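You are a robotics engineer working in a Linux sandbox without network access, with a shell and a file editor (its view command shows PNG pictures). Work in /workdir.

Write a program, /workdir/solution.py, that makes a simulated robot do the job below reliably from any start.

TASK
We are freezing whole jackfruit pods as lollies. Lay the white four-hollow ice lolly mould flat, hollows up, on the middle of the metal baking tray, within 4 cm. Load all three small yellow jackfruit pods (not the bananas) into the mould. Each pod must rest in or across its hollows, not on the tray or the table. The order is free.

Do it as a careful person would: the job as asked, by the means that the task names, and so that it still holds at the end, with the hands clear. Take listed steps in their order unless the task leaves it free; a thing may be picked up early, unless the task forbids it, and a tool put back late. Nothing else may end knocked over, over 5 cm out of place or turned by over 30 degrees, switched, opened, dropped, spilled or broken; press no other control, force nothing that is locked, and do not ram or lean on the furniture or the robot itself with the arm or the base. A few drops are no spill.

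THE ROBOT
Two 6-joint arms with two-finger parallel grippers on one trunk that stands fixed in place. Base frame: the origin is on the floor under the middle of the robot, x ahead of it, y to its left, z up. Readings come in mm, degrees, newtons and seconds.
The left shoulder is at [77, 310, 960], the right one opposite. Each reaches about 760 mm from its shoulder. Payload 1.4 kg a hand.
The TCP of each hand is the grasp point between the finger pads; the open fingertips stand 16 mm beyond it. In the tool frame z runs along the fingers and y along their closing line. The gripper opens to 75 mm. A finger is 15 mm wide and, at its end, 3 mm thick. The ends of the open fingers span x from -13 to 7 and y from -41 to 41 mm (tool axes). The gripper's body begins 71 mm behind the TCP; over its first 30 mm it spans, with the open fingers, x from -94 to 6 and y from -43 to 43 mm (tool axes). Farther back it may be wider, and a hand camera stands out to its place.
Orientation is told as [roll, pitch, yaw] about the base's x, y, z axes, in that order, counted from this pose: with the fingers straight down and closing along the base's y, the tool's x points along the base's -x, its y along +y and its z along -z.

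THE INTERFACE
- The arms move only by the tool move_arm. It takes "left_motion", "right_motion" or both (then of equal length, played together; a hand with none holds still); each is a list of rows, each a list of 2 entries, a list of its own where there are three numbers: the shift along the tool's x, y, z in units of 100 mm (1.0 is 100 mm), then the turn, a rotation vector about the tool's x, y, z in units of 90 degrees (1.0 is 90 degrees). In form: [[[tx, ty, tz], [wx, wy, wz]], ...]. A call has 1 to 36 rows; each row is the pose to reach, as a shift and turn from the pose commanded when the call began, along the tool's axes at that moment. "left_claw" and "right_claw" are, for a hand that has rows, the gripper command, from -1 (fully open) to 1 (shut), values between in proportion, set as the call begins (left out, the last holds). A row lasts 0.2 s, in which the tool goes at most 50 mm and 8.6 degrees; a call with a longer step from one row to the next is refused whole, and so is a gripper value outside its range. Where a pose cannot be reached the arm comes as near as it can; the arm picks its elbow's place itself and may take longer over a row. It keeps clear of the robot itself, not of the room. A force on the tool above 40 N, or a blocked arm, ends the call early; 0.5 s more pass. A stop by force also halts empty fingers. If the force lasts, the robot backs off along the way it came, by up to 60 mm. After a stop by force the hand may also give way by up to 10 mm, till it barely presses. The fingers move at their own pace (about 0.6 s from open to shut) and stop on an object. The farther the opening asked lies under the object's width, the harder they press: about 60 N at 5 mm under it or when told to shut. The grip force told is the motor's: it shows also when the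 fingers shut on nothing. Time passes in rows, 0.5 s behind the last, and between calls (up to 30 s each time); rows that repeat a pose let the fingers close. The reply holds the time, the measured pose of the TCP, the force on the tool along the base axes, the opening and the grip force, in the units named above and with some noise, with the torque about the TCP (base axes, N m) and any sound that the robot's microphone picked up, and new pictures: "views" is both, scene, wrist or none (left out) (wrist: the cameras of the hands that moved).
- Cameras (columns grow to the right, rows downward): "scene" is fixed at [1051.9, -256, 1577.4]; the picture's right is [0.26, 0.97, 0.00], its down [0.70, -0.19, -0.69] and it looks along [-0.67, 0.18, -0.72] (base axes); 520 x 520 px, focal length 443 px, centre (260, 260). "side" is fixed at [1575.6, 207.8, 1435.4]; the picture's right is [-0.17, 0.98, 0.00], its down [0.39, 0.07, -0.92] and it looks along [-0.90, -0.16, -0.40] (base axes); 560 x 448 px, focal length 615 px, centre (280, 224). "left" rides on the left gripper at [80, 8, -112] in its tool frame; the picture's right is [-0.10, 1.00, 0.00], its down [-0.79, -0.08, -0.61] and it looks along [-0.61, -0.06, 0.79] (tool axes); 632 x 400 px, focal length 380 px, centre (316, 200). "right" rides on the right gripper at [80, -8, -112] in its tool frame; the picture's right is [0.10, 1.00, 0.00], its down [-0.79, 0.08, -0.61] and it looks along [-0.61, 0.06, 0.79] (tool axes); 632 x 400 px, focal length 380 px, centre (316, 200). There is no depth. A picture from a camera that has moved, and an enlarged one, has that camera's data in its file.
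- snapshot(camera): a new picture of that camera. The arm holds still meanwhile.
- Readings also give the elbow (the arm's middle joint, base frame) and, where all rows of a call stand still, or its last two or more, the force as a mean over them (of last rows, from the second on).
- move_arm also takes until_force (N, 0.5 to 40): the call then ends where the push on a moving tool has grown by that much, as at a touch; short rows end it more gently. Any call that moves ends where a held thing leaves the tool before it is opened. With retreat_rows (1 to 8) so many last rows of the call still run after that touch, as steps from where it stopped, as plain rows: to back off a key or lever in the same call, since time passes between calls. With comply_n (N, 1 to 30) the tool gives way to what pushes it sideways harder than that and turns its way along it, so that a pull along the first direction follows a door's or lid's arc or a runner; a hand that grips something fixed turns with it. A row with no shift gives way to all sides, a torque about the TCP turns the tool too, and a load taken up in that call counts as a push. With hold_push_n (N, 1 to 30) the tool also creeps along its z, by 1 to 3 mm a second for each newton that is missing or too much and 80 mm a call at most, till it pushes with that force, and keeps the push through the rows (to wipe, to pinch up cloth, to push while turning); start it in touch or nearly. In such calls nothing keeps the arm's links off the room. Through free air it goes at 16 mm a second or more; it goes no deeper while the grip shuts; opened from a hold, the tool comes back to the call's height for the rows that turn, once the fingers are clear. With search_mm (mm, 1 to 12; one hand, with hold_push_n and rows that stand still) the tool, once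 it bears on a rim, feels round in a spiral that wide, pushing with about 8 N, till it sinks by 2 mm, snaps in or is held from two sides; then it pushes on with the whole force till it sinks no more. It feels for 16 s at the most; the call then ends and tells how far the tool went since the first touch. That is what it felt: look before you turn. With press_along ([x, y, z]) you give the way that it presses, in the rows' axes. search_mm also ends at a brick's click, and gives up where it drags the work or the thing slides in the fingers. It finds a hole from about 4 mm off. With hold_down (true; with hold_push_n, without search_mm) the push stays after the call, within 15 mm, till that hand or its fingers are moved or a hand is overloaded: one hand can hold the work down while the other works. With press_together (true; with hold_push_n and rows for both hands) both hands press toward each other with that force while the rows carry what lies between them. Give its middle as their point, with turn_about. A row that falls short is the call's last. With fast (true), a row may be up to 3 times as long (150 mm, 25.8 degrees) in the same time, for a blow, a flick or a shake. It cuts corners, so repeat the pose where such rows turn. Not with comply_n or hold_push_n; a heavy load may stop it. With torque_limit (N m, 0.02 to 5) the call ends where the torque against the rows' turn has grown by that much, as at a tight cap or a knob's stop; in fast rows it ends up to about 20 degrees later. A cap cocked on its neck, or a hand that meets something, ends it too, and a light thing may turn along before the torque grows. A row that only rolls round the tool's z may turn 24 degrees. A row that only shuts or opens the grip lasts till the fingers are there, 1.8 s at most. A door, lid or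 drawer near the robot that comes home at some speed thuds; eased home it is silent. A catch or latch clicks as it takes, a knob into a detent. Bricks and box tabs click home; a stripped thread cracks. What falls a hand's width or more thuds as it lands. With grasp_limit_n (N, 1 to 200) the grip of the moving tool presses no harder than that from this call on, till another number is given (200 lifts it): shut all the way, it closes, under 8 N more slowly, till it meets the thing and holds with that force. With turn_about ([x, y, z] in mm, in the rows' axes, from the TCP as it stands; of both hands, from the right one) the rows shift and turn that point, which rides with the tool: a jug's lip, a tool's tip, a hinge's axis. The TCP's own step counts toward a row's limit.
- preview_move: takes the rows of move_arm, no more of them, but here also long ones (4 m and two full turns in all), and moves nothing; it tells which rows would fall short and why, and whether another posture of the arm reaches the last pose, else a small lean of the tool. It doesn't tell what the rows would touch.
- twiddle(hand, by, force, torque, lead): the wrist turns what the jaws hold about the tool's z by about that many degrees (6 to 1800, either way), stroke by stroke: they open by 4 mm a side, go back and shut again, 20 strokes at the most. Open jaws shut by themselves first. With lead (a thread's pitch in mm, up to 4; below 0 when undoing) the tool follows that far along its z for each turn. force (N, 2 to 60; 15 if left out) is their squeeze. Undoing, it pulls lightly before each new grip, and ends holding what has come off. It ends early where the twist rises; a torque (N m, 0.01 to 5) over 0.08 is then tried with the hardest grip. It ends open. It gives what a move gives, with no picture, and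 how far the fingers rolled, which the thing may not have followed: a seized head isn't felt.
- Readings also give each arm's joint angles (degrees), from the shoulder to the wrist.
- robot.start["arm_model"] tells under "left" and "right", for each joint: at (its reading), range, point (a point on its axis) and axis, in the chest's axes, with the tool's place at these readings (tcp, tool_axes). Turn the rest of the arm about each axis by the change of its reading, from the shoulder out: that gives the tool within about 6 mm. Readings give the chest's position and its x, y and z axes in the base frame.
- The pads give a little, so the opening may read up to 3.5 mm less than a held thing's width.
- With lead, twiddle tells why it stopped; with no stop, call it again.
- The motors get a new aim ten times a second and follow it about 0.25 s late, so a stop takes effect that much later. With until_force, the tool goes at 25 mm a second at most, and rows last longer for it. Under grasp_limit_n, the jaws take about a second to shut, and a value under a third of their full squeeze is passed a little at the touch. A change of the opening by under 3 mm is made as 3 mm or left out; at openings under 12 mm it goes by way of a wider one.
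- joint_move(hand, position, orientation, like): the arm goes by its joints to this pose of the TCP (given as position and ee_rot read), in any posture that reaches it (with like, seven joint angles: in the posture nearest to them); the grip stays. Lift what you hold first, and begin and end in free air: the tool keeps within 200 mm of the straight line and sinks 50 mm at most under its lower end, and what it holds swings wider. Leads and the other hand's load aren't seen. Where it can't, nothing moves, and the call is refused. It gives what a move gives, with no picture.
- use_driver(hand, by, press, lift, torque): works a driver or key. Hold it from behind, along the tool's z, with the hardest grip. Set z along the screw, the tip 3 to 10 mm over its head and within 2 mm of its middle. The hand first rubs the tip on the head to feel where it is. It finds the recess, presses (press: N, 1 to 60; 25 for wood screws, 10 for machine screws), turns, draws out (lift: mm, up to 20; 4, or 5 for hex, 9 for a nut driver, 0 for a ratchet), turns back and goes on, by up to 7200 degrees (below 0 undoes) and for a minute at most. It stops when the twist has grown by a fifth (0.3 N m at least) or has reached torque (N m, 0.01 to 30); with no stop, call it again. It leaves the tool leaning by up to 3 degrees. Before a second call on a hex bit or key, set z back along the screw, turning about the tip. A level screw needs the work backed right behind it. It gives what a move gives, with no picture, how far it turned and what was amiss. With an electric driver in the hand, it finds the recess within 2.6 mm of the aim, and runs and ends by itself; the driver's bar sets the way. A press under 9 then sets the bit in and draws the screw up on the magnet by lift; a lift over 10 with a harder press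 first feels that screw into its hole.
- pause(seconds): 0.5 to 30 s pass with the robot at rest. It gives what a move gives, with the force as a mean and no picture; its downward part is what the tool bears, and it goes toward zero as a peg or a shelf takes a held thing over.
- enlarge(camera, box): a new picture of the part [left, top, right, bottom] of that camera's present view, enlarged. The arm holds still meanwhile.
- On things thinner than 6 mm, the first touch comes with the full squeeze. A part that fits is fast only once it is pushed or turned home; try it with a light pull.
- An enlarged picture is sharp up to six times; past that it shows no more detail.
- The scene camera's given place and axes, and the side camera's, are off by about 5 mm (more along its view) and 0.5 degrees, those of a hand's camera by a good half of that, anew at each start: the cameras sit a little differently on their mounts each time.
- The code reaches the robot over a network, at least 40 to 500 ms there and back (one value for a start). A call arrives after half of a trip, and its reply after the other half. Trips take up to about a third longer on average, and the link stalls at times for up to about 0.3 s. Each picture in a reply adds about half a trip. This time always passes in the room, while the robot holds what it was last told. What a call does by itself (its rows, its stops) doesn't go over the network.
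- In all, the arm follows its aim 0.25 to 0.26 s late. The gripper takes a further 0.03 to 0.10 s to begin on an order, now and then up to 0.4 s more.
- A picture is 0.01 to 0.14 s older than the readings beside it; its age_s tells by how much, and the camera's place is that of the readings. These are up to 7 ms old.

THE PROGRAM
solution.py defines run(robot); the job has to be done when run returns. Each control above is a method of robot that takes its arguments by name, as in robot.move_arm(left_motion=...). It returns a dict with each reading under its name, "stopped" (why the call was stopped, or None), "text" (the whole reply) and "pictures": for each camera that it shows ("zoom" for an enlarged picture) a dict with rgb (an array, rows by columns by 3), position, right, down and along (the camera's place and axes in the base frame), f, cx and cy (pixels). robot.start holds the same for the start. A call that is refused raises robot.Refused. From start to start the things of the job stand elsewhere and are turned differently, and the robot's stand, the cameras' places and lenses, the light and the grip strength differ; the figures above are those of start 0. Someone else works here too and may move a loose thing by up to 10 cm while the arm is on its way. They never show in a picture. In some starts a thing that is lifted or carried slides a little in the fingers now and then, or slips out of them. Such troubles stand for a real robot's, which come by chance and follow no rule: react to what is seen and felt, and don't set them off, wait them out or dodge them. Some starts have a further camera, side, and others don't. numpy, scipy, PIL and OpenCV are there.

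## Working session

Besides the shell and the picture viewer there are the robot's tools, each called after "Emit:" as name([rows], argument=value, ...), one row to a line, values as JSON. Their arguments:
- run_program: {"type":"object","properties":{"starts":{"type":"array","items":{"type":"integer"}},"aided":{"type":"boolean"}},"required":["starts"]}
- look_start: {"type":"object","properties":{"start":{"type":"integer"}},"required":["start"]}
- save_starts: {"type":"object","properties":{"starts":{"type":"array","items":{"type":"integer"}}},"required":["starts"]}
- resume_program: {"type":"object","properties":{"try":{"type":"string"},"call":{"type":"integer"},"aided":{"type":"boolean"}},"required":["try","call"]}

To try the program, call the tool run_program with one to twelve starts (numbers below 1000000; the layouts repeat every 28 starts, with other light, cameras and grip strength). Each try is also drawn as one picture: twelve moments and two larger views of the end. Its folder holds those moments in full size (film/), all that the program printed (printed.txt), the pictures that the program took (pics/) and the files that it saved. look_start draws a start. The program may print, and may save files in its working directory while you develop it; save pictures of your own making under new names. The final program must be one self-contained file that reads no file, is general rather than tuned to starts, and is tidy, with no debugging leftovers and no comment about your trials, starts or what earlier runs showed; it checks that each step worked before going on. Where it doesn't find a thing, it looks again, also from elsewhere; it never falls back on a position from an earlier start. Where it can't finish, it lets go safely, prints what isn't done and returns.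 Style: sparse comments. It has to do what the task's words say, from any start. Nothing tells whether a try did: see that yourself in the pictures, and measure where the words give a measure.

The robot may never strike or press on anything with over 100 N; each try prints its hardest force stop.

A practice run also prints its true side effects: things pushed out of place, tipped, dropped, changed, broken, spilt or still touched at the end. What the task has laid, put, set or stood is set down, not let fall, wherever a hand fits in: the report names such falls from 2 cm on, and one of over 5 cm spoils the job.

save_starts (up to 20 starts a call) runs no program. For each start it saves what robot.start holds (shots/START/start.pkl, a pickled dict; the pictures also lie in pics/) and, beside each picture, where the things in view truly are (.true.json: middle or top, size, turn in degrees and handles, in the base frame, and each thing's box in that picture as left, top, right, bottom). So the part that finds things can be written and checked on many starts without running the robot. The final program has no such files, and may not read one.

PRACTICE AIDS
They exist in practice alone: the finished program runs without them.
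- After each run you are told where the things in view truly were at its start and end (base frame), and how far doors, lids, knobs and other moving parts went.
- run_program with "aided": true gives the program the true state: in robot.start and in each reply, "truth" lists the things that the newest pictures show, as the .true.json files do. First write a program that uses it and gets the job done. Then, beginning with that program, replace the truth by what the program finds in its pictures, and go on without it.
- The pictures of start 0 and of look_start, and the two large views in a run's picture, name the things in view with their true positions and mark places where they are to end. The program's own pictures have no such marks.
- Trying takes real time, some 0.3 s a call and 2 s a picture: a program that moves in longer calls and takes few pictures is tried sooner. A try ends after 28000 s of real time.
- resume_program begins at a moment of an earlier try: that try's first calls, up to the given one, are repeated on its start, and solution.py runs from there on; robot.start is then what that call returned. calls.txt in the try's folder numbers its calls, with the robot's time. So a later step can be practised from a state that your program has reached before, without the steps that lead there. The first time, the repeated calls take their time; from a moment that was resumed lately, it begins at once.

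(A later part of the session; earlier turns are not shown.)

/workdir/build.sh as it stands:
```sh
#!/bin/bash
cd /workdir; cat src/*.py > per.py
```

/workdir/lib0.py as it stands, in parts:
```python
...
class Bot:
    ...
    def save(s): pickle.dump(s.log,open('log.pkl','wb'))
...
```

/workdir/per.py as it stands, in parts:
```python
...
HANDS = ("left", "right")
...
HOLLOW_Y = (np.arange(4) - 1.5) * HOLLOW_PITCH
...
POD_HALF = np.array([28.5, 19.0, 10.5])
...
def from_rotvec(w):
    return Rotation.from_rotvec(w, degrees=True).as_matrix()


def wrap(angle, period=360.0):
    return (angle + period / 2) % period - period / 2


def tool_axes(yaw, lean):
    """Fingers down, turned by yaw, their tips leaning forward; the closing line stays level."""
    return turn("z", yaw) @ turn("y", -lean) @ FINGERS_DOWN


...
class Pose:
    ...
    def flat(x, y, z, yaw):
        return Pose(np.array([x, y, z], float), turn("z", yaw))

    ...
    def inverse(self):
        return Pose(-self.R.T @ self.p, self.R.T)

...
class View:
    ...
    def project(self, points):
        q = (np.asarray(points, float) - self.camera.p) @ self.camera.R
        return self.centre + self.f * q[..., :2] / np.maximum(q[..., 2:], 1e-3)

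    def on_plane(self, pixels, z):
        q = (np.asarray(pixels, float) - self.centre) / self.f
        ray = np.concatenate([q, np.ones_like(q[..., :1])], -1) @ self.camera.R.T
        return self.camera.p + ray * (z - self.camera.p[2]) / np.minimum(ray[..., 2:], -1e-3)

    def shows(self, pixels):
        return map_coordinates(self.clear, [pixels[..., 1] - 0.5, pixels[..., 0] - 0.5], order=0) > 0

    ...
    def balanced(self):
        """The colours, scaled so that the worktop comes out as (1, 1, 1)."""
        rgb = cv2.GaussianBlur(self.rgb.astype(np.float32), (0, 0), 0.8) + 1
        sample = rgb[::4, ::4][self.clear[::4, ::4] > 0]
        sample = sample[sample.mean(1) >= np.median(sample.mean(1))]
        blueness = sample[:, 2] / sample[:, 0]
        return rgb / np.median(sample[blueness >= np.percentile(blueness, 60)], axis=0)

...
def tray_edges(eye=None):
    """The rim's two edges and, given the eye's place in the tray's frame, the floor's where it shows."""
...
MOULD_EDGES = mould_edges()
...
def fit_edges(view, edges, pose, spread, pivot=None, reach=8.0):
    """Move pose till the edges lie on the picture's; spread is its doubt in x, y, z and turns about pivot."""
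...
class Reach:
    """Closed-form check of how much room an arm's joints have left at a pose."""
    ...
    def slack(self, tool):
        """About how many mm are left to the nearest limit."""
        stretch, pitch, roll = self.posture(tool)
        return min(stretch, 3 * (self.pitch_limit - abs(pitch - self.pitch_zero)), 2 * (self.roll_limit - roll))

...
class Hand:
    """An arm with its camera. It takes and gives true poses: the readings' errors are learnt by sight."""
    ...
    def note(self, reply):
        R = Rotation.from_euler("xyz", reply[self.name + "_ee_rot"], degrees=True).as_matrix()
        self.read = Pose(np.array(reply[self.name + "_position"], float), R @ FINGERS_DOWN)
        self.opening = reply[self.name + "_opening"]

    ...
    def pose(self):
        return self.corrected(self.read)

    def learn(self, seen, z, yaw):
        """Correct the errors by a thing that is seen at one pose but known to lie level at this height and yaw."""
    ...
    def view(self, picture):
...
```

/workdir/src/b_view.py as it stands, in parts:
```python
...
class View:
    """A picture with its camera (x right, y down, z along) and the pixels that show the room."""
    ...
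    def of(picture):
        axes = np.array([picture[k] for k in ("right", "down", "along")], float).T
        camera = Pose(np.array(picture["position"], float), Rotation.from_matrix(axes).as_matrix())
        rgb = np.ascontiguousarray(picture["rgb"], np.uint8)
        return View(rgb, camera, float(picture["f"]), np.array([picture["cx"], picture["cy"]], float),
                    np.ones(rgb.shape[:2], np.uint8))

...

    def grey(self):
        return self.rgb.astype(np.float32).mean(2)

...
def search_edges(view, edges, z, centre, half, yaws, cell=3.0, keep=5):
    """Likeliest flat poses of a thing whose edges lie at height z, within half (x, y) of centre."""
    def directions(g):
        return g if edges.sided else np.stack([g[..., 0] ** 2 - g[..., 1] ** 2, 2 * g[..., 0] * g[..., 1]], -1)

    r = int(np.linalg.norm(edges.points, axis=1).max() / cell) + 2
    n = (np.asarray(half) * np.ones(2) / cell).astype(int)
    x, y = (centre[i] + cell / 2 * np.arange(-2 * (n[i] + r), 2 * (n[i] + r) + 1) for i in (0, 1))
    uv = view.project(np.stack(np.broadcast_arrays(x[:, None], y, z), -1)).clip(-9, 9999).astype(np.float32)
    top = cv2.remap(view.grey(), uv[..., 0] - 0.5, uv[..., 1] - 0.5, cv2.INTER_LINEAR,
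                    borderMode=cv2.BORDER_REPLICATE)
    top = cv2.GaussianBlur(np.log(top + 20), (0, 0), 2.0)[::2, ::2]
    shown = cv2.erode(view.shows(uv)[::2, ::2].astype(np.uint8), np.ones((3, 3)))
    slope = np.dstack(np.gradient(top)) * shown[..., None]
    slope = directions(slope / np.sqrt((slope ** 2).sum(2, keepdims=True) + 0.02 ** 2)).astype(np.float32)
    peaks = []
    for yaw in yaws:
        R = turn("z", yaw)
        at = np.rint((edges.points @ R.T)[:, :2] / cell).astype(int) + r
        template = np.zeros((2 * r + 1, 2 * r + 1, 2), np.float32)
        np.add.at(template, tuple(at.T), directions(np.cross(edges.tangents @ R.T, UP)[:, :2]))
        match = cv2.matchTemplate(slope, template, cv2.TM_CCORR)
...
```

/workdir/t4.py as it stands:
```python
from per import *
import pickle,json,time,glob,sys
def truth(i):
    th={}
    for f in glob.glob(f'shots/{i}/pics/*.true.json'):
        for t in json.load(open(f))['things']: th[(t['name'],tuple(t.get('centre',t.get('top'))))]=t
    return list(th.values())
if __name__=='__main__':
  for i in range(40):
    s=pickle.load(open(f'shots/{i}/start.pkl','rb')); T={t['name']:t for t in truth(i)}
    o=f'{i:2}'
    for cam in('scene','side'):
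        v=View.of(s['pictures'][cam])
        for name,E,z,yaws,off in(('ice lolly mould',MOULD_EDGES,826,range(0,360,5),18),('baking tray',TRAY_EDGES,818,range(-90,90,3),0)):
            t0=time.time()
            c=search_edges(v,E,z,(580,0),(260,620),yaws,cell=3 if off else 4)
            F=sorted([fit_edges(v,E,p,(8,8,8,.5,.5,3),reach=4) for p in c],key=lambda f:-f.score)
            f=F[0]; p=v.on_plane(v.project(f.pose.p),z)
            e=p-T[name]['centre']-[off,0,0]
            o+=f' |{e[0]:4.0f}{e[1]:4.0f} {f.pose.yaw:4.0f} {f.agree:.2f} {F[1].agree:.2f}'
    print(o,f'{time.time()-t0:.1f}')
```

```bash
cd /workdir; cat > src/c_find.py <<'E'
# ---------------------------------------------------------------- finding things

@dataclass
class Pod:
    pose: Pose  # its middle, x along its length
    half: np.ndarray
    whole: bool = True


def yellowness(view):
    rgb = view.balanced()
    red, green, blue = np.moveaxis(rgb, 2, 0)
    return (green - blue) / (red + 0.05) * (red > 0.25) * (green < 0.97 * red) * (green > 0.6 * red)


def find_pods(view, z):
    """Yellow things of about a pod's size, taken as ellipsoids with their middles at height z."""
    yellow = yellowness(view) * view.clear
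    count, labels = cv2.connectedComponents(cv2.morphologyEx((yellow > 0.3).astype(np.uint8), cv2.MORPH_CLOSE,
                                                             np.ones((3, 3))))
    border = cv2.erode(view.clear, np.ones((5, 5)), borderValue=0) == 0
    pods = []
    for k in np.flatnonzero(np.bincount(labels.ravel())[1:] >= 25) + 1:
        blob = labels == k
        pixels = np.argwhere(blob)[:, ::-1]
        mm = np.linalg.norm(view.on_plane(pixels.mean(0), z) - view.camera.p) / view.f
        if not 18 < np.ptp(pixels, axis=0).max() * mm < 130 or np.percentile(yellow[blob], 75) < 0.37:
            continue
        grow = int(8 / mm)
        pale = blob.astype(np.uint8)
        for _ in range(grow):
            pale = cv2.dilate(pale, np.ones((3, 3))) & ((yellow > 0.2) | blob)
        hull = cv2.convexHull(np.argwhere(pale)[:, ::-1].astype(np.int32))[:, 0] + 0.5
        m = cv2.moments(view.on_plane(hull, z)[:, :2].astype(np.float32))
        if m["m00"] < 100:
            continue
        middle = np.array([m["m10"] / m["m00"], m["m01"] / m["m00"], z])
        slant = (middle - view.camera.p)[:2] / (view.camera.p[2] - z)
        shape = 4 * np.array([[m["mu20"], m["mu11"]], [m["mu11"], m["mu02"]]]) / m["m00"]
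        squares, axes = np.linalg.eigh(shape - POD_HALF[2] ** 2 * np.outer(slant, slant))
        yaw = wrap(np.degrees(np.arctan2(axes[1, 1], axes[0, 1])), 180)
        pods.append(Pod(Pose.flat(*middle, yaw), np.sqrt(np.maximum(squares[::-1], 1)), not border[blob].any()))
    return pods
E
./build.sh
cat > t11.py <<'E'
from per import *
import pickle
from PIL import Image
class FR: pass
ims=[]
for i in(1,2,3,6,11,16,19,20):
    L=pickle.load(open(f'runs/005_start{i}/log.pkl','rb')); T={t['name']:t for t in L[0][1]['truth']}
    r=FR(); r.start=L[0][1]
    for h in HANDS:
        H=Hand(r,h); print(i,h)
        V=[o for t,o in L if t=='view_'+h]
        for o in V:
            T.update({t['name']:t for t in o['truth']}); H.note(o)
            v=H.view(o['pictures'][h]); tool=H.pose
            mo=T['ice lolly mould']; MP=Pose.flat(*mo['centre'][:2],826,mo['yaw']+90)@Pose(np.array([18.,0,0])); TP=Pose.flat(*T['baking tray']['centre'][:2],818,0)
            E=MOULD_EDGES;P=MP
            if v.shows(v.project(MP(E.points))).mean()<.3: P=TP;E=tray_edges(P.inverse()(v.camera.p))
            if v.shows(v.project(P(E.points))).mean()<.25: continue
            F=[]
            for w in product((-3,0,3),(-4,-2,0,2),(0,)):
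                R=from_rotvec(w); F.append(fit_edges(v,E,Pose(R@(P.p-tool.p)+tool.p,R@P.R),(6,6,6,4,4,4),pivot=tool.p,reach=14))
            f=max(F,key=lambda f:f.score)
            if f.agree>.58: H.learn(f.pose,P.p[2],P.yaw)
        for o in V:
            H.note(o); v=H.view(o['pictures'][h]); P=[t for t in o['truth'] if t['name']=='jackfruit pod']
            for p in find_pods(v,810.5):
                t=min(P,key=lambda t:np.linalg.norm(p.pose.p-t['centre'])) if P else dict(centre=[0,0,0],yaw=0,size=[0,0])
                q=H.pose.inverse()(p.pose.p)
                print('   ',np.round(o[h+'_ee_rot'][1:]),'in tool',q.round(),'err',(p.pose.p-t['centre'])[:2].round(1),round(wrap(p.pose.yaw-t['yaw'],180)),(2*p.half).round(),t['size'][:2],p.whole)
                if p.whole:
                    im=v.rgb.copy(); a=np.linspace(0,6.283,60); uv=v.project(p.pose(np.c_[p.half[0]*np.cos(a),p.half[1]*np.sin(a),0*a])); cv2.polylines(im,[np.rint(uv).astype(np.int32)],True,(0,255,0))
                    c=v.project(p.pose.p).astype(int); ims.append(cv2.getRectSubPix(im,(170,170),(float(c[0]),float(c[1]))))
ims=ims[:60]; ims+=[ims[0]*0]*(-len(ims)%10)
Image.fromarray(np.vstack([np.hstack(ims[k:k+10]) for k in range(0,len(ims),10)])).save('v/a.png')
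E
python3 t11.py
```

```text
1 left
    [-0.  0.] in tool [ 44. -90.  92.] err [1.7 1.4] -11 [58. 28.] [54.0, 36.0] False
    [ -0. -90.] in tool [-25.  -6.  72.] err [-3.1  1.6] -8 [57. 36.] [54.0, 36.0] True
    [-25. -90.] in tool [ 9. -5. 62.] err [-3.5  2.7] -8 [59. 36.] [54.0, 36.0] True
    [-25. -90.] in tool [-538.   43.  307.] err [-6.4 -6.9] -80 [192.  66.] [57.0, 38.0] True
1 right
    [-0.  0.] in tool [-38.  -0.  68.] err [-5.1  1. ] -9 [61. 37.] [59.0, 39.0] True
    [-0.  0.] in tool [-48. -93.  67.] err [-15.5   1. ] -33 [41. 30.] [57.0, 38.0] False
    [-25.   0.] in tool [12.  3. 42.] err [-5.3  3.4] -7 [62. 37.] [59.0, 39.0] True
    [-25.   0.] in tool [ 12. -87.  41.] err [-24.7   5.8] 69 [28.  5.] [57.0, 38.0] True
    [-25.   0.] in tool [ -7. -85.  49.] err [-4.2  7.9] 7 [54. 37.] [57.0, 38.0] True
    [-3.  0.] in tool [ -23. -164.  101.] err [-5.  10.4] -15 [63. 37.] [59.0, 39.0] False
    [-10.  70.] in tool [17. -6. 74.] err [-2.  -0.9] -8 [61. 38.] [59.0, 39.0] True
2 left
    [-4.  0.] in tool [ 41. -84.  97.] err [7.6 3. ] -9 [51. 18.] [54.0, 36.0] False
    [  0. -90.] in tool [-34.   4.  67.] err [-0.1 -0.3] -9 [57. 36.] [54.0, 36.0] True
    [-25. -90.] in tool [-496.   24.  293.] err [-8.4 37.5] -72 [118.  62.] [57.0, 38.0] True
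2 right
    [0. 0.] in tool [-33.  -4.  68.] err [-5.6 -3.3] -10 [62. 37.] [59.0, 39.0] True
    [0. 0.] in tool [-46. -95.  68.] err [-12.4  -1.8] -12 [47. 35.] [57.0, 38.0] False
    [-25.   0.] in tool [20. -1. 46.] err [-5.  -1.4] -7 [62. 37.] [59.0, 39.0] True
    [-25.   0.] in tool [  1. -89.  56.] err [-3.5  2.7] 6 [52. 37.] [57.0, 38.0] True
    [-3. -0.] in tool [ -24. -170.   96.] err [-0.4  7.8] -22 [61. 18.] [59.0, 39.0] False
    [-10.  70.] in tool [25. -2. 73.] err [-2.  -5.4] -9 [61. 37.] [59.0, 39.0] True
3 left
    [0. 0.] in tool [ 43. -87.  94.] err [1.9 0.2] -12 [58. 26.] [54.0, 36.0] False
    [  0. -90.] in tool [-18.  -3.  71.] err [-1.3  4.7] -8 [57. 37.] [54.0, 36.0] True
    [-25. -90.] in tool [18. -7. 62.] err [-2.   5.8] -8 [59. 36.] [54.0, 36.0] True
    [-25. -90.] in tool [-483.   43.  322.] err [-9.9 31.5] -76 [156.  60.] [57.0, 38.0] True
3 right
    [ 0. -0.] in tool [-34.   2.  67.] err [-5.6  0.6] -9 [62. 37.] [59.0, 39.0] True
    [ 0. -0.] in tool [-39. -88.  67.] err [-21.2   3.4] 78 [33. 22.] [57.0, 38.0] False
    [ 0. -0.] in tool [-50. -99.  67.] err [-10.5  -7.1] 11 [34.  7.] [57.0, 38.0] False
    [-25.   0.] in tool [16.  1. 44.] err [-5.3  1.1] -7 [63. 37.] [59.0, 39.0] True
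    [-25.   0.] in tool [ -2. -88.  52.] err [-5.7  5.1] 8 [60. 36.] [57.0, 38.0] True
    [-0.  0.] in tool [ -29. -167.   98.] err [-1.7  9.7] -20 [63. 28.] [59.0, 39.0] False
    [-10.  70.] in tool [21. -1. 76.] err [-1.8 -1.9] -8 [61. 37.] [59.0, 39.0] True
6 left
    [ -6. -90.] in tool [-11.  -8.  73.] err [-0.6  4.3] -9 [57. 36.] [54.0, 36.0] True
    [-25. -90.] in tool [ 21. -12.  58.] err [-0.3  7. ] -9 [59. 36.] [54.0, 36.0] True
    [-25. -90.] in tool [-477.   75.  311.] err [-6.3 33.2] -77 [160.  61.] [57.0, 38.0] True
6 right
    [-0. -0.] in tool [-31.  -3.  69.] err [-5.  -0.4] -9 [62. 37.] [59.0, 39.0] True
    [-0. -0.] in tool [-41. -95.  69.] err [-10.7   1.7] -7 [50. 36.] [57.0, 38.0] False
    [-25.   0.] in tool [20. -1. 49.] err [-4.1 -1.2] -7 [63. 37.] [59.0, 39.0] True
    [-25.   0.] in tool [  5. -91.  57.] err [-3.   2.6] 8 [54. 37.] [57.0, 38.0] True
    [-6. -0.] in tool [  -9. -165.   99.] err [ 0.2 14.7] -20 [56. 10.] [59.0, 39.0] False
    [-31.  -0.] in tool [-602.  253.  459.] err [852.8 -35.8] -65 [212.  25.] [54.0, 36.0] False
    [-10.  70.] in tool [27.  6. 76.] err [-2.2 -2.3] -8 [61. 38.] [59.0, 39.0] True
11 left
    [1. 0.] in tool [ 38. -84.  96.] err [-3.4  6.6] -11 [57. 33.] [54.0, 36.0] False
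    [  0. -90.] in tool [-27.   5.  66.] err [0.7 3.9] -10 [56. 36.] [54.0, 36.0] True
    [-25. -90.] in tool [14.  5. 56.] err [0.5 6. ] -10 [57. 35.] [54.0, 36.0] True
    [-25. -90.] in tool [-452.   36.  267.] err [ 5.1 -8. ] -74 [128.  55.] [59.0, 39.0] True
11 right
    [ 0. -0.] in tool [-32.  -9.  68.] err [-4.9 -3.9] -8 [62. 37.] [59.0, 39.0] True
    [ 0. -0.] in tool [-41. -96.  64.] err [-15.7   1.7] 42 [40. 27.] [57.0, 38.0] False
    [ 0. -0.] in tool [ -53. -107.   64.] err [-3.9 -9.8] 17 [43.  2.] [57.0, 38.0] False
    [-25.   0.] in tool [22. -6. 48.] err [-5.  -1.9] -7 [63. 36.] [59.0, 39.0] True
    [-25.   0.] in tool [  2. -94.  53.] err [-2.8  3. ] 8 [53. 37.] [57.0, 38.0] True
    [-0.  0.] in tool [ -30. -169.   87.] err [ 4.7 14.9] -16 [38.  2.] [59.0, 39.0] False
    [-25.  -0.] in tool [-607.  250.  409.] err [832.9 -51.7] -72 [139.  16.] [54.0, 36.0] False
    [-10.  70.] in tool [31. -1. 74.] err [-0.9 -5.4] -11 [61. 35.] [59.0, 39.0] False
16 left
    [-0.  0.] in tool [ 49. -88.  89.] err [3.4 2.3] -10 [57. 24.] [54.0, 36.0] False
    [  0. -90.] in tool [-25.  -6.  73.] err [-1.7  4.1] -8 [57. 36.] [54.0, 36.0] True
    [-25. -90.] in tool [10. -2. 64.] err [-1.2  4.3] -8 [60. 36.] [54.0, 36.0] True
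    [-25. -90.] in tool [-530.   24.  306.] err [-1.9  4.5] -77 [179.  63.] [57.0, 38.0] True
16 right
    [-0.  0.] in tool [-29.  -1.  69.] err [-5.5 -1.3] -9 [63. 37.] [59.0, 39.0] True
    [-0.  0.] in tool [-41. -92.  71.] err [-10.5   1.3] -5 [51. 36.] [57.0, 38.0] False
    [-25.   0.] in tool [22. -1. 49.] err [-5.7 -0.9] -7 [63. 36.] [59.0, 39.0] True
    [-25.   0.] in tool [  6. -90.  60.] err [-4.5  3.5] 7 [54. 37.] [57.0, 38.0] True
    [-0. -0.] in tool [ -17. -169.  100.] err [ 0.1 10.1] -20 [58. 12.] [59.0, 39.0] False
    [-25.   0.] in tool [-592.  239.  391.] err [812.3 -68.3] -71 [145.  17.] [54.0, 36.0] False
    [-10.  70.] in tool [24.  2. 74.] err [-1.6 -2.8] -8 [61. 37.] [59.0, 39.0] True
19 left
    [-15.   0.] in tool [ 51. -80.  83.] err [13.5  7.8] -8 [41.  6.] [54.0, 36.0] False
    [ -0. -90.] in tool [-30.   3.  67.] err [-1.4  3.7] -8 [57. 37.] [54.0, 36.0] True
    [-25. -90.] in tool [ 9.  5. 57.] err [-1.   5.2] -7 [59. 36.] [54.0, 36.0] True
19 right
    [0. 0.] in tool [-30.   0.  67.] err [-7.  -1.9] -10 [61. 37.] [59.0, 39.0] True
    [0. 0.] in tool [-41. -91.  70.] err [-16.    0.2] -23 [43. 33.] [57.0, 38.0] False
    [-25.  -0.] in tool [17. -1. 42.] err [-7.8 -1.9] -8 [61. 36.] [59.0, 39.0] True
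    [-25.  -0.] in tool [ -2. -88.  53.] err [-7.1  3.8] 9 [52. 36.] [57.0, 38.0] True
    [-18.   0.] in tool [  -0. -166.  106.] err [3.8 9.7] -26 [51.  7.] [59.0, 39.0] False
    [-10.  70.] in tool [24. -0. 76.] err [-2.1 -5.1] -9 [60. 37.] [59.0, 39.0] True
20 left
    [-0.  0.] in tool [ 40. -88.  96.] err [-2.2  3.9] -13 [57. 32.] [54.0, 36.0] False
    [ -0. -90.] in tool [-24.  -1.  69.] err [0.2 2.5] -9 [57. 36.] [54.0, 36.0] True
    [-25. -90.] in tool [14. -3. 57.] err [0.6 4. ] -9 [58. 36.] [54.0, 36.0] True
    [-25. -90.] in tool [-476.   68.  290.] err [ 11.6 -44.3] -74 [141.  57.] [59.0, 39.0] True
20 right
    [0. 0.] in tool [-35.  -0.  67.] err [-5.9 -1. ] -9 [62. 37.] [59.0, 39.0] True
    [0. 0.] in tool [-41. -90.  67.] err [-22.    2.1] 79 [33. 21.] [57.0, 38.0] False
    [0. 0.] in tool [ -51. -100.   67.] err [-12.5  -8.6] 8 [34.  7.] [57.0, 38.0] False
    [-25.   0.] in tool [18. -4. 45.] err [-5.5 -1.4] -7 [63. 37.] [59.0, 39.0] True
    [-25.   0.] in tool [ -5. -92.  54.] err [-3.4  2.7] 8 [53. 37.] [57.0, 38.0] True
    [ 0. -0.] in tool [ -32. -172.   96.] err [-0.9  7.1] -22 [62. 22.] [59.0, 39.0] False
    [-10.  70.] in tool [24. -1. 76.] err [-2.3 -4.4] -8 [61. 37.] [59.0, 39.0] True
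```

View /workdir/v/a.png

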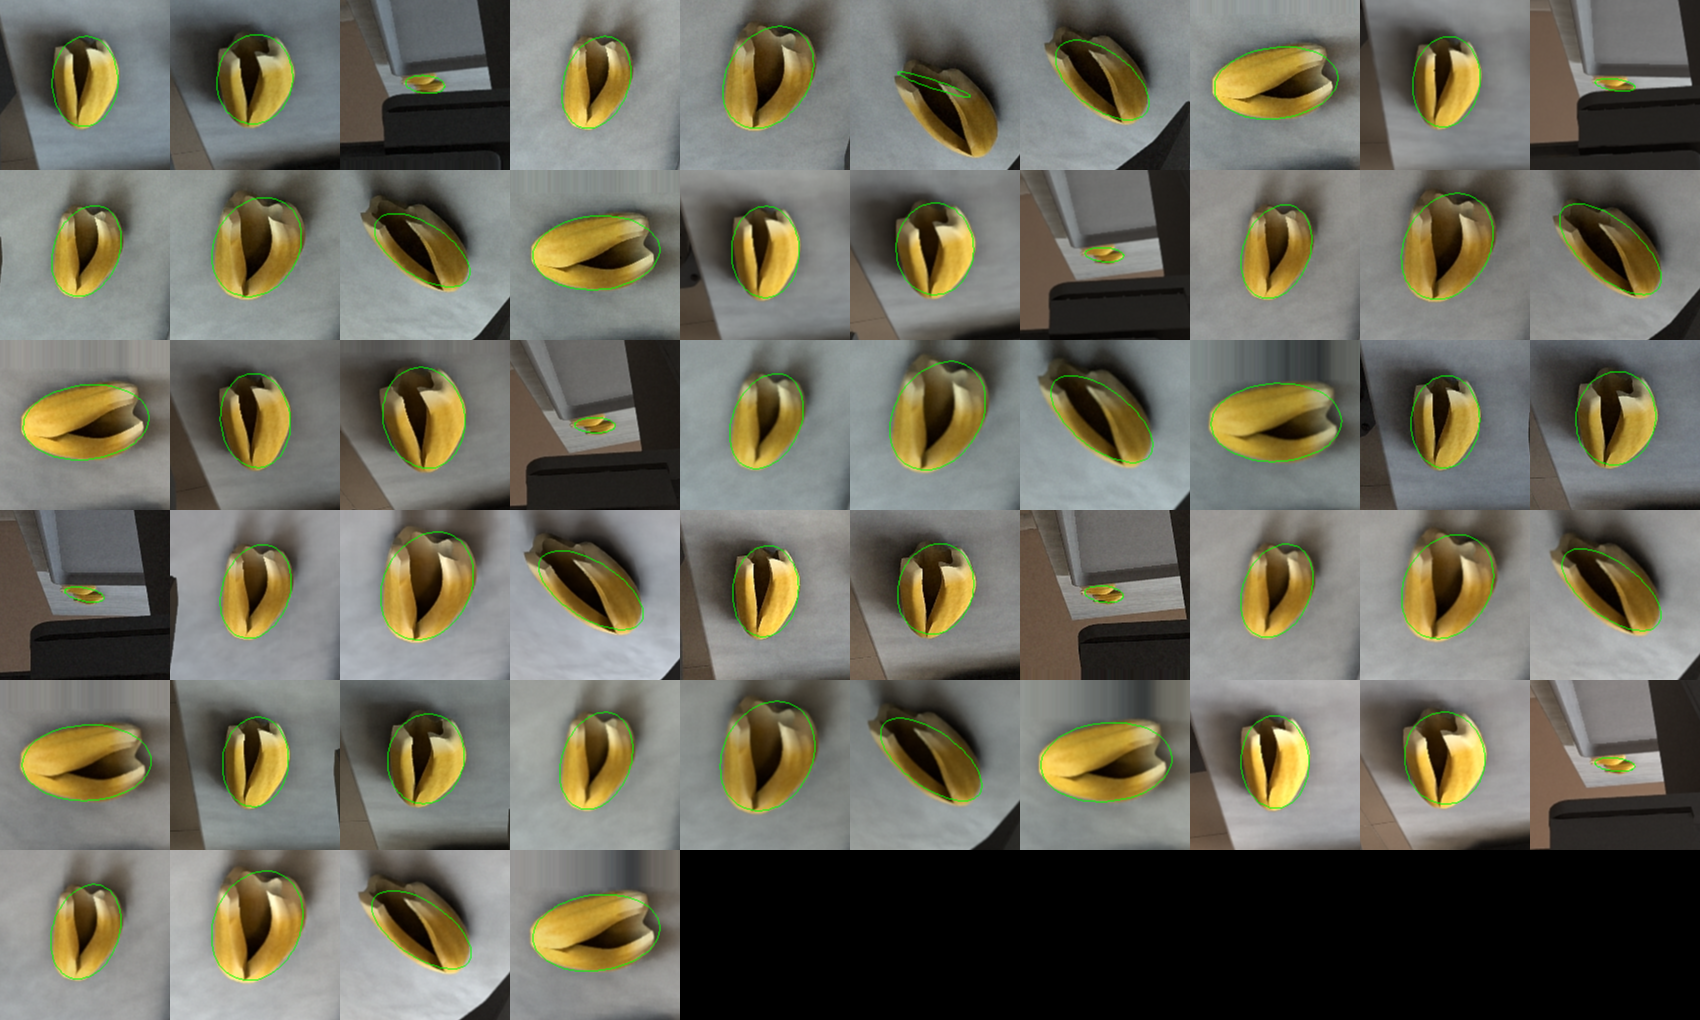

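```bash
cd /workdir; python3 - <<'E'
s=open('src/b_view.py').read()
s=s.replace('''    def grey(self):
''','''    def from_above(self, image, x, y, z):
        """The image laid on the grid x by y at height z, and where the grid is in view."""
        uv = self.project(np.stack(np.broadcast_arrays(x[:, None], y, z), -1)).clip(-9, 9999).astype(np.float32)
        top = cv2.remap(image, uv[..., 0] - 0.5, uv[..., 1] - 0.5, cv2.INTER_LINEAR, borderMode=cv2.BORDER_REPLICATE)
        return top, self.shows(uv).astype(np.uint8)

    def grey(self):
''')
a=s.index("    uv = view.project(np.stack(np.broadcast_arrays(x[:, None], y, z), -1)).clip(-9, 9999).astype(np.float32)\n    top = cv2.remap(view.grey()")
b=s.index("    slope = np.dstack(np.gradient(top))")
s=s[:a]+'''    top, shown = view.from_above(view.grey(), x, y, z)
    top = cv2.GaussianBlur(np.log(top + 20), (0, 0), 2.0)[::2, ::2]
    shown = cv2.erode(shown[::2, ::2], np.ones((3, 3)))
'''+s[b:]
open('src/b_view.py','w').write(s)
s=open('src/a_head.py').read()
s=s.replace('''UP = np''','''WORK_MIDDLE, WORK_HALF = np.array([560.0, 0.0]), np.array([290.0, 680.0])
UP = np''')
open('src/a_head.py','w').write(s)
E
cat > src/c_find.py <<'E'
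# ---------------------------------------------------------------- finding things

@dataclass
class Pod:
    pose: Pose  # its middle, x along its length
    half: np.ndarray
    whole: bool  # nothing of it is cut off in the picture


def yellowness(view):
    red, green, blue = np.moveaxis(view.balanced(), 2, 0)
    return (green - blue) / (red + 0.05) * (red > 0.25) * (green < 0.97 * red) * (green > 0.6 * red)


def find_pods(view, z, centre=WORK_MIDDLE, half=WORK_HALF):
    """Yellow things of a pod's size, taken as ellipsoids with their middles at height z."""
    x, y = (np.arange(c - h, c + h) for c, h in zip(centre, half * np.ones(2)))
    yellow, shown = view.from_above(yellowness(view), x, y, z)
    yellow *= shown
    border = cv2.erode(shown, np.ones((5, 5)), borderValue=0) == 0
    strong = cv2.morphologyEx((yellow > 0.3).astype(np.uint8), cv2.MORPH_CLOSE, np.ones((7, 7)))
    _, labels, boxes, _ = cv2.connectedComponentsWithStats(strong)
    pods = []
    for k in np.flatnonzero((boxes[:, 4] > 250) & (boxes[:, 4] < 4000)):
        blob = labels == k
        if np.percentile(yellow[blob], 75) < 0.38:
            continue
        pale = blob.astype(np.uint8)
        for _ in range(6):
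            pale = cv2.dilate(pale, np.ones((3, 3))) & ((yellow > 0.2) | blob)
        m = cv2.moments(cv2.convexHull(np.argwhere(pale).astype(np.int32)))
        middle = np.array([x[0] + m["m10"] / m["m00"], y[0] + m["m01"] / m["m00"], z])
        slant = (middle - view.camera.p)[:2] / (view.camera.p[2] - z)
        shape = 4 * np.array([[m["mu20"], m["mu11"]], [m["mu11"], m["mu02"]]]) / m["m00"]
        squares, axes = np.linalg.eigh(shape - POD_HALF[2] ** 2 * np.outer(slant, slant))
        size = np.sqrt(np.maximum(squares[::-1], 1))
        if 15 < size[0] < 42 and 7 < size[1] < 27 and np.linalg.norm(slant) < 3:
            yaw = wrap(np.degrees(np.arctan2(axes[1, 1], axes[0, 1])), 180)
            pods.append(Pod(Pose.flat(*middle, yaw), size, not border[blob].any()))
    return pods
E
./build.sh; python3 t11.py | grep -v False | awk 'NR<60'
cat > t12.py <<'E'
from t4 import *
for i in range(40):
    s=pickle.load(open(f'shots/{i}/start.pkl','rb')); P=[t for t in truth(i) if t['name']=='jackfruit pod']
    o=f'{i:2}'
    for cam in('scene','side'):
        o+=' |'
        for p in find_pods(View.of(s['pictures'][cam]),810.5):
            t=min(P,key=lambda t:np.linalg.norm(p.pose.p-t['centre'])); e=(p.pose.p-t['centre'])[:2]
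            o+=(f' [{e[0]:3.0f}{e[1]:4.0f}{wrap(p.pose.yaw-t["yaw"],180):4.0f} {2*p.half[0]:.0f}x{2*p.half[1]:.0f}]' if abs(e).max()<50 else f' FALSE{p.pose.p[:2].round()}{2*p.half[0]:.0f}x{2*p.half[1]:.0f}')+('' if p.whole else '*')
    print(o)
E
time python3 t12.py
```

```text
1 left
    [ -0. -90.] in tool [-25.  -6.  72.] err [-3.1  1.7] -8 [57. 36.] [54.0, 36.0] True
    [-25. -90.] in tool [ 9. -5. 62.] err [-3.5  2.7] -8 [59. 36.] [54.0, 36.0] True
1 right
    [-0.  0.] in tool [-38.  -0.  68.] err [-4.9  1. ] -9 [61. 37.] [59.0, 39.0] True
    [-25.   0.] in tool [12.  3. 42.] err [-5.   3.4] -7 [62. 37.] [59.0, 39.0] True
    [-25.   0.] in tool [ -5. -86.  48.] err [-6.   7.6] 9 [59. 35.] [57.0, 38.0] True
    [-10.  70.] in tool [16. -6. 74.] err [-1.4 -0.9] -9 [60. 37.] [59.0, 39.0] True
2 left
    [  0. -90.] in tool [-34.   4.  67.] err [-0.1 -0.3] -9 [56. 36.] [54.0, 36.0] True
2 right
    [0. 0.] in tool [-33.  -4.  68.] err [-5.2 -3.5] -9 [61. 37.] [59.0, 39.0] True
    [-25.   0.] in tool [20. -1. 46.] err [-4.9 -1.3] -7 [62. 36.] [59.0, 39.0] True
    [-25.   0.] in tool [  0. -89.  56.] err [-3.3  2.7] 6 [51. 37.] [57.0, 38.0] True
    [-10.  70.] in tool [25. -2. 73.] err [-1.8 -5.3] -8 [60. 37.] [59.0, 39.0] True
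3 left
    [  0. -90.] in tool [-18.  -3.  71.] err [-1.4  4.6] -9 [57. 37.] [54.0, 36.0] True
    [-25. -90.] in tool [18. -7. 62.] err [-2.1  5.7] -9 [58. 36.] [54.0, 36.0] True
3 right
    [ 0. -0.] in tool [-35.   2.  67.] err [-5.4  0.6] -8 [61. 37.] [59.0, 39.0] True
    [-25.   0.] in tool [15.  1. 44.] err [-4.9  1. ] -7 [62. 36.] [59.0, 39.0] True
    [-25.   0.] in tool [ -5. -88.  53.] err [-2.8  5.5] 8 [52. 37.] [57.0, 38.0] True
    [-10.  70.] in tool [21. -2. 76.] err [-1.2 -2. ] -9 [59. 37.] [59.0, 39.0] True
6 left
    [ -6. -90.] in tool [-11.  -8.  73.] err [-0.6  4.3] -9 [57. 36.] [54.0, 36.0] True
    [-25. -90.] in tool [ 21. -12.  58.] err [-0.3  7. ] -9 [58. 36.] [54.0, 36.0] True
6 right
    [-0. -0.] in tool [-31.  -3.  69.] err [-4.6 -0.5] -9 [61. 37.] [59.0, 39.0] True
    [-25.   0.] in tool [20. -1. 49.] err [-3.8 -1.2] -6 [62. 37.] [59.0, 39.0] True
    [-25.   0.] in tool [  7. -92.  56.] err [-4.9  2.3] 9 [59. 36.] [57.0, 38.0] True
11 left
    [  0. -90.] in tool [-27.   5.  66.] err [0.8 4. ] -9 [56. 36.] [54.0, 36.0] True
    [-25. -90.] in tool [14.  5. 57.] err [0.5 5.9] -10 [56. 35.] [54.0, 36.0] True
11 right
    [ 0. -0.] in tool [-32.  -9.  69.] err [-4.5 -4.1] -8 [60. 37.] [59.0, 39.0] True
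    [-25.   0.] in tool [21. -6. 48.] err [-4.5 -2.1] -6 [62. 36.] [59.0, 39.0] True
    [-25.   0.] in tool [  1. -94.  54.] err [-2.1  3.1] 8 [51. 36.] [57.0, 38.0] True
16 left
    [  0. -90.] in tool [-25.  -5.  73.] err [-1.6  3.8] -7 [56. 36.] [54.0, 36.0] True
    [-25. -90.] in tool [10. -2. 64.] err [-1.2  4.1] -8 [59. 36.] [54.0, 36.0] True
16 right
    [-0.  0.] in tool [-29.  -1.  69.] err [-5.1 -1.3] -9 [62. 36.] [59.0, 39.0] True
    [-25.   0.] in tool [22. -1. 49.] err [-5.3 -0.9] -7 [62. 36.] [59.0, 39.0] True
    [-25.   0.] in tool [  8. -90.  59.] err [-6.4  3.2] 8 [59. 35.] [57.0, 38.0] True
    [-10.  70.] in tool [24.  1. 74.] err [-1.2 -2.8] -8 [59. 37.] [59.0, 39.0] True
19 left
    [ -0. -90.] in tool [-30.   3.  67.] err [-1.4  3.7] -8 [57. 36.] [54.0, 36.0] True
    [-25. -90.] in tool [ 9.  5. 57.] err [-1.1  5.2] -8 [59. 36.] [54.0, 36.0] True
19 right
    [0. 0.] in tool [-30.   0.  67.] err [-6.9 -1.9] -10 [60. 37.] [59.0, 39.0] True
    [-25.  -0.] in tool [17. -1. 42.] err [-7.4 -2. ] -7 [60. 36.] [59.0, 39.0] True
    [-25.  -0.] in tool [ -1. -88.  52.] err [-8.7  3.5] 9 [57. 35.] [57.0, 38.0] True
20 left
    [ -0. -90.] in tool [-24.  -1.  69.] err [0.3 2.6] -9 [57. 36.] [54.0, 36.0] True
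    [-25. -90.] in tool [14. -3. 57.] err [0.6 4. ] -9 [58. 35.] [54.0, 36.0] True
20 right
    [0. 0.] in tool [-35.  -0.  67.] err [-5.7 -1.1] -9 [61. 37.] [59.0, 39.0] True
    [-25.   0.] in tool [18. -4. 45.] err [-5.4 -1.4] -7 [62. 36.] [59.0, 39.0] True
    [-25.   0.] in tool [ -3. -92.  53.] err [-5.4  2.4] 8 [59. 36.] [57.0, 38.0] True
 0 | [-10   1  -9 57x43] [ -8  -2 -11 61x40] [ -8  -0  10 59x39] | [  6  -3 -39 59x52] [ 13   1 -15 58x38] [ 12   4  13 57x39]
 1 | [  5  -9  -7 56x42] [  8  -9 -12 60x40] [  8  -7  10 59x38] | [ -4   7   1 61x47] [ -0  -2  -5 61x39] [ -0  -1  14 61x36]
 2 | [  7  -7  -8 57x40] [ 11  -5 -11 58x39] [ 11  -2  10 57x38] | [-10  -4 -12 60x39] [-10  -2  13 60x38]
 3 | [  9  -5 -10 55x41] [  9   1 -16 59x39] [  8   3  10 57x38] | [  0  -1  -4 63x39] [  1   1  15 62x36]
 4 | [ -9 -12 -11 57x43] [ -6 -17 -11 61x41] [ -7 -16  12 60x39] | [ -0  -1  -3 58x47] [  1  -3  -6 61x38] [  0  -1  13 61x36]
 5 | [-12   4 -11 57x44] [ -5  -2 -10 61x39] [ -4  -0  11 60x38] | [ -2  -1  -4 60x39] [ -2   0  15 59x37]
 6 | [  2  -8 -12 56x43] [ -3 -10 -12 61x41] [ -5  -9  11 60x39] | [ -2   5  -9 60x39] [  3  -2  -8 60x38] [  3   0  12 59x37]
 7 | [ 13   3 -16 56x44] [ 16   4 -14 60x39] [ 15   7  10 56x39] | [ -1 -10   3 59x48] [  0 -10  -3 59x38] [ -1  -6  15 58x38]
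 8 | [-16  -3 -10 56x43] [ -7  -3 -14 61x40] [ -6  -1  11 59x39] | [ -5  -2 -13 62x38] [ -2  -6 -25 58x45] [ -2  -4  -5 52x44]
 9 | [  6   1 -13 56x46] [ 10   3 -10 60x40] [  9   5  12 59x38] | [-15  -0 -57 65x53]
10 | [ -2 -11 -10 56x40] [  7 -12 -11 60x39] [  7  -9  11 58x39] |
11 | [ 16  23  -6 55x37] [ 21  43 -18 56x37] FALSE[ 479. -280.]53x36 | [-16  -5 -42 59x54] [ -6 -10 -15 60x39] [ -5  -8  11 57x39]
12 | [ -0  21  -7 57x39] [  6  29 -16 58x39] [  5  34   6 55x40] | [-15   4 -52 61x54] [ -8   3 -12 59x40] [ -7   5  10 55x39]
13 | [ -7   0 -15 57x46] [  3  -0 -13 60x40] [  4   2  11 59x39] | [-14  16  -1 63x45] [ -9   3  -7 61x39] [ -9   5  14 60x37]
14 | [  4   7 -10 55x39] [  6   8 -15 59x39] [  5  10   7 57x39] | [  6   8 -21 50x36] [ 10  18 -23 56x44] [ 10  21   0 52x39]
15 | [  1 -13 -13 56x42] [  4 -10 -10 60x40] [  3  -8  11 59x38] | [  0 -15 -11 58x38] [ -2  -9  -6 59x38] [ -3  -6  13 58x36]
16 | [  5   2  -8 59x40] [  1  -3 -11 61x39] [ -0  -1   9 59x38] | [ -3  10 -10 63x35]
17 | [ -9  12  -6 57x40] [ -7  12 -16 59x39] [ -7  15   7 57x40] | [ -9  -0 -41 62x48] [  0  -1 -10 60x43] [  2   3  13 57x41]
18 | [ -3   5 -15 56x48] [ -3   1 -13 60x41] [ -4   2  11 61x39] | [-12   6  -8 59x45] [ -6  -2  -7 61x39] [ -6  -1  13 60x37]
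19 | [  3   2  -9 56x42] [  2  -1 -14 61x41] [  1   1   9 59x39] | [ -9  -0 -31 59x47] [ -1   1 -13 60x42] [ -1   3  10 58x41]
20 | [-20   1 -14 57x48] [-10  -7  -9 62x40] [ -9  -6  12 62x39] | [-15  -6 -45 61x51] [-11 -11 -13 60x41] [-11 -10  12 57x40]
21 | [-12  -1  -9 57x45] [-13  -4 -11 61x40] [-14  -3  11 60x38] | [  3  -3 -41 59x52] [  9  -1 -15 59x39] [  8   1  11 57x39]
22 | [ -7   6  -9 56x43] [ -3   4 -11 61x40] [ -3   6   9 59x39] | [ -5   5 -40 60x50] [  1   5 -12 60x42] [  2   8  11 56x41]
23 | [ -2  -2 -10 56x40] [  2  -7 -16 59x40] [  1  -6  10 57x42] | [  4  -7  -8 57x46] [  3  -6  -7 60x38] [  2  -4  12 60x36]
24 | [-19   3 -13 57x44] [-11  -1 -11 61x40] [-11   0  11 60x39] | [  2   2  -8 60x39] [  2   4  14 62x37]
25 | [ -5  -2  -8 58x42] [ -2  -7 -11 61x39] [ -3  -5   9 60x38] | [  6   3 -39 59x48] [ 16  10 -17 56x39] [ 16  14   5 52x40]
26 | [  6   4  -8 57x42] [  8   3 -14 60x40] [  8   5  11 59x39] | [  1  -4 -23 60x42] [  7  -4 -17 58x41] [  8  -1   4 54x40]
27 | [ 12   1 -10 57x42] [  5   0 -14 61x40] [  3   2   8 58x39] | [ -5   3 -21 60x42] [ -0   3 -13 59x43] [ -0   5  13 57x43]
28 | [ -8  13  -9 57x42] [ -6  10 -11 61x40] [ -6  12  10 59x39] | [ -3   3 -11 62x36]
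29 | [ -6   7  -9 57x42] [ -6   1 -13 61x41] [ -7   3  10 60x39] | [  1   4 -16 59x40] [  4   6 -19 58x41] [  3   9   6 54x41]
30 | [  6 -17 -10 56x41] [ 12 -13  -9 60x39] [ 12 -10  11 59x38] | [ -4   2  -8 61x40] [ -3  -4  -7 60x39] [ -3  -2  13 59x37]
31 | [ -9   5  -9 59x43] [-11  -2 -10 62x40] [-11  -2   9 60x38] | [  7   6 -39 61x49] [ 18  15 -14 58x40] [ 20  20   4 51x38]
32 | [  7   7 -10 57x41] [  6   5 -10 60x38] [  5   7   9 58x38] |
33 | [ -4  -2  -9 56x41] [  1  -9 -12 61x40] [  1  -8  10 59x39] | [ -2  -2  -9 61x40] [ -2  -1  12 61x38]
34 | [ -8  -6  -9 56x42] [ -8  -7 -11 61x40] [ -9  -5  10 60x39] | [-12 -10  -9 62x42] [-11  -9  15 61x40]
35 | [  8   1 -19 56x47] [  7   3 -15 59x41] [  6   4  12 58x39] | [ -4   9  -9 63x37] [ -3   0  -2 59x40] [ -3   3  17 58x38]
36 | [ -3   9 -10 55x39] [  0  12 -16 59x39] [ -0  15   7 56x39] | [  0  -7 -11 60x39] [  2 -10  -6 59x38] [  2  -7  13 59x36]
37 | [ -3   2  -8 57x47] [  1  -4  -9 61x40] [  1  -3  11 62x38] | [ -2   1 -14 60x39] [ -0  -4 -19 58x41] [ -1  -2   0 53x41]
38 | [ -7   6  -7 57x43] [ -2   4 -12 60x40] [ -2   6  10 59x39] | [ -2  -1  -9 59x37] [  2  -1 -29 58x45] [  3   1   0 53x41]
39 | [ -5  -0  -9 57x43] [ -3  -4 -10 61x40] [ -4  -2  10 59x38] | [  8  -2 -38 58x49] [ 15   1 -16 58x40] [ 14   3   7 54x40] FALSE[776. 305.]43x18*
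real	0m5.297s
user	0m5.210s
sys	0m0.414s
```

```bash
cd /workdir; cat > t13.py <<'E'
from t4 import *
s=pickle.load(open('shots/0/start.pkl','rb'))
RE={h:Reach(s['arm_model'][h],Pose(np.array([0,0,960.]))) for h in HANDS}
def minlean(h,p,yaw,m=20):
    for l in range(0,51,2):
        if min(RE[h].slack(Pose(np.array(p,float)+[0,0,dz],tool_axes(yaw,l))) for dz in(0,35))>m: return l
    return None
seen=set()
for i in range(28):
    T={t['name']:t for t in truth(i)}; x,y=T['baking tray']['centre'][:2]
    s=pickle.load(open(f'shots/{i}/start.pkl','rb'))
    print(i,x,y,s['chest position'],'| mould pick L',[minlean('left',[x+21,y+350+w,828],0) for w in(0,60.8)],'place L',[minlean('left',[x-6,y+w,832],0) for w in(0,60.8,117)],'yawed',[minlean('left',[x-6+w*np.sin(.3),y+w*np.cos(.3),832],-17) for w in(0,60.8)],'R',[minlean('right',[x-6,y+w,832],0) for w in(0,-60.8)],
      '| pods L',[minlean('left',[x+5,y+w,846],0) for w in HOLLOW_Y[2:]],'R',[minlean('right',[x+5,y+w,846],0) for w in HOLLOW_Y[:3]],'pickA',[minlean(h,[x-112,y+261,822],yw) for h,yw in(('left',-90),('right',90))])
E
python3 t13.py
```

```text
0 530.0 -100.0 [0.1, 0.1, 959.9] | mould pick L [12, 10] place L [48, 34, 26] yawed [42, 34] R [14, 10] | pods L [44, 32] R [12, 16, 22] pickA [0, 36]
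1 530.0 50.0 [-0.0, -0.1, 960.0] | mould pick L [14, 16] place L [20, 14, 8] yawed [20, 18] R [36, 26] | pods L [20, 14] R [26, 34, 46] pickA [0, None]
2 580.0 -50.0 [0.2, -0.1, 960.1] | mould pick L [22, 24] place L [48, 36, 30] yawed [42, 38] R [32, 24] | pods L [46, 36] R [26, 32, 38] pickA [0, None]
3 480.0 50.0 [0.0, 0.1, 959.9] | mould pick L [2, 6] place L [8, 2, 0] yawed [10, 6] R [26, 14] | pods L [8, 2] R [14, 24, 36] pickA [0, None]
4 580.0 -100.0 [-0.1, -0.0, 960.1] | mould pick L [22, 22] place L [None, 46, 36] yawed [50, 44] R [26, 20] | pods L [None, 44] R [22, 26, 32] pickA [0, 48]
5 530.0 -50.0 [-0.1, -0.0, 960.1] | mould pick L [10, 12] place L [36, 26, 18] yawed [32, 28] R [20, 14] | pods L [34, 26] R [14, 20, 28] pickA [0, 48]
6 630.0 -150.0 [0.1, -0.1, 960.1] | mould pick L [36, 34] place L [None, None, None] yawed [None, None] R [32, 30] | pods L [None, None] R [32, 34, 38] pickA [12, None]
7 480.0 -100.0 [0.1, -0.2, 959.9] | mould pick L [0, 0] place L [38, 24, 14] yawed [32, 26] R [2, 0] | pods L [34, 22] R [0, 4, 10] pickA [0, 28]
8 530.0 -100.0 [-0.0, -0.1, 960.0] | mould pick L [12, 10] place L [48, 34, 26] yawed [42, 34] R [14, 10] | pods L [44, 32] R [12, 16, 22] pickA [0, 36]
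9 530.0 0.0 [0.1, 0.0, 959.9] | mould pick L [12, 14] place L [28, 20, 12] yawed [26, 22] R [28, 20] | pods L [26, 20] R [20, 26, 36] pickA [0, None]
10 530.0 -100.0 [-0.1, 0.2, 960.1] | mould pick L [12, 10] place L [48, 34, 26] yawed [42, 34] R [14, 10] | pods L [44, 32] R [12, 16, 22] pickA [0, 36]
11 530.0 0.0 [-0.1, -0.1, 960.1] | mould pick L [12, 14] place L [28, 20, 12] yawed [26, 22] R [28, 20] | pods L [26, 20] R [20, 26, 36] pickA [0, None]
12 530.0 0.0 [-0.0, -0.1, 959.9] | mould pick L [12, 14] place L [28, 20, 12] yawed [26, 22] R [28, 20] | pods L [26, 20] R [20, 26, 36] pickA [0, None]
13 530.0 0.0 [0.0, -0.1, 959.8] | mould pick L [12, 14] place L [28, 20, 12] yawed [26, 22] R [28, 20] | pods L [26, 20] R [20, 26, 36] pickA [0, None]
14 480.0 50.0 [-0.0, -0.2, 960.0] | mould pick L [2, 6] place L [8, 2, 0] yawed [10, 6] R [26, 14] | pods L [8, 2] R [14, 24, 36] pickA [0, None]
15 530.0 0.0 [-0.2, -0.0, 960.0] | mould pick L [12, 14] place L [28, 20, 12] yawed [26, 22] R [28, 20] | pods L [26, 20] R [20, 26, 36] pickA [0, None]
16 530.0 -50.0 [-0.0, -0.0, 960.1] | mould pick L [10, 12] place L [36, 26, 18] yawed [32, 28] R [20, 14] | pods L [34, 26] R [14, 20, 28] pickA [0, 48]
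17 530.0 -150.0 [-0.0, 0.0, 960.1] | mould pick L [14, 12] place L [None, 46, 34] yawed [None, 44] R [10, 6] | pods L [None, 42] R [10, 12, 16] pickA [0, 26]
18 580.0 -100.0 [-0.1, -0.1, 960.2] | mould pick L [22, 22] place L [None, 46, 36] yawed [50, 44] R [26, 20] | pods L [None, 44] R [22, 26, 32] pickA [0, 48]
19 630.0 0.0 [0.1, 0.2, 960.2] | mould pick L [34, 36] place L [50, 42, 36] yawed [46, 44] R [50, 42] | pods L [48, 42] R [42, 48, None] pickA [0, None]
20 480.0 -50.0 [-0.1, -0.1, 960.1] | mould pick L [0, 0] place L [26, 14, 6] yawed [24, 18] R [8, 2] | pods L [24, 14] R [2, 8, 18] pickA [0, 38]
21 530.0 -100.0 [0.0, 0.0, 960.1] | mould pick L [12, 10] place L [48, 34, 26] yawed [42, 34] R [14, 10] | pods L [44, 32] R [12, 16, 22] pickA [0, 36]
22 580.0 -150.0 [-0.1, 0.1, 960.0] | mould pick L [24, 22] place L [None, None, 44] yawed [None, None] R [22, 18] | pods L [None, None] R [20, 24, 28] pickA [0, 38]
23 580.0 -100.0 [0.1, -0.1, 959.9] | mould pick L [22, 22] place L [None, 46, 36] yawed [50, 44] R [26, 20] | pods L [None, 44] R [22, 26, 32] pickA [0, 48]
24 530.0 50.0 [0.0, 0.1, 960.0] | mould pick L [14, 16] place L [20, 14, 8] yawed [20, 18] R [36, 26] | pods L [20, 14] R [26, 34, 46] pickA [0, None]
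25 530.0 -150.0 [0.2, -0.1, 960.0] | mould pick L [14, 12] place L [None, 46, 34] yawed [None, 44] R [10, 6] | pods L [None, 42] R [10, 12, 16] pickA [0, 26]
26 480.0 0.0 [-0.1, 0.1, 960.2] | mould pick L [0, 2] place L [16, 8, 0] yawed [16, 12] R [16, 8] | pods L [16, 8] R [8, 16, 26] pickA [0, 50]
27 530.0 0.0 [0.1, 0.1, 959.9] | mould pick L [12, 14] place L [28, 20, 12] yawed [26, 22] R [28, 20] | pods L [26, 20] R [20, 26, 36] pickA [0, None]
```

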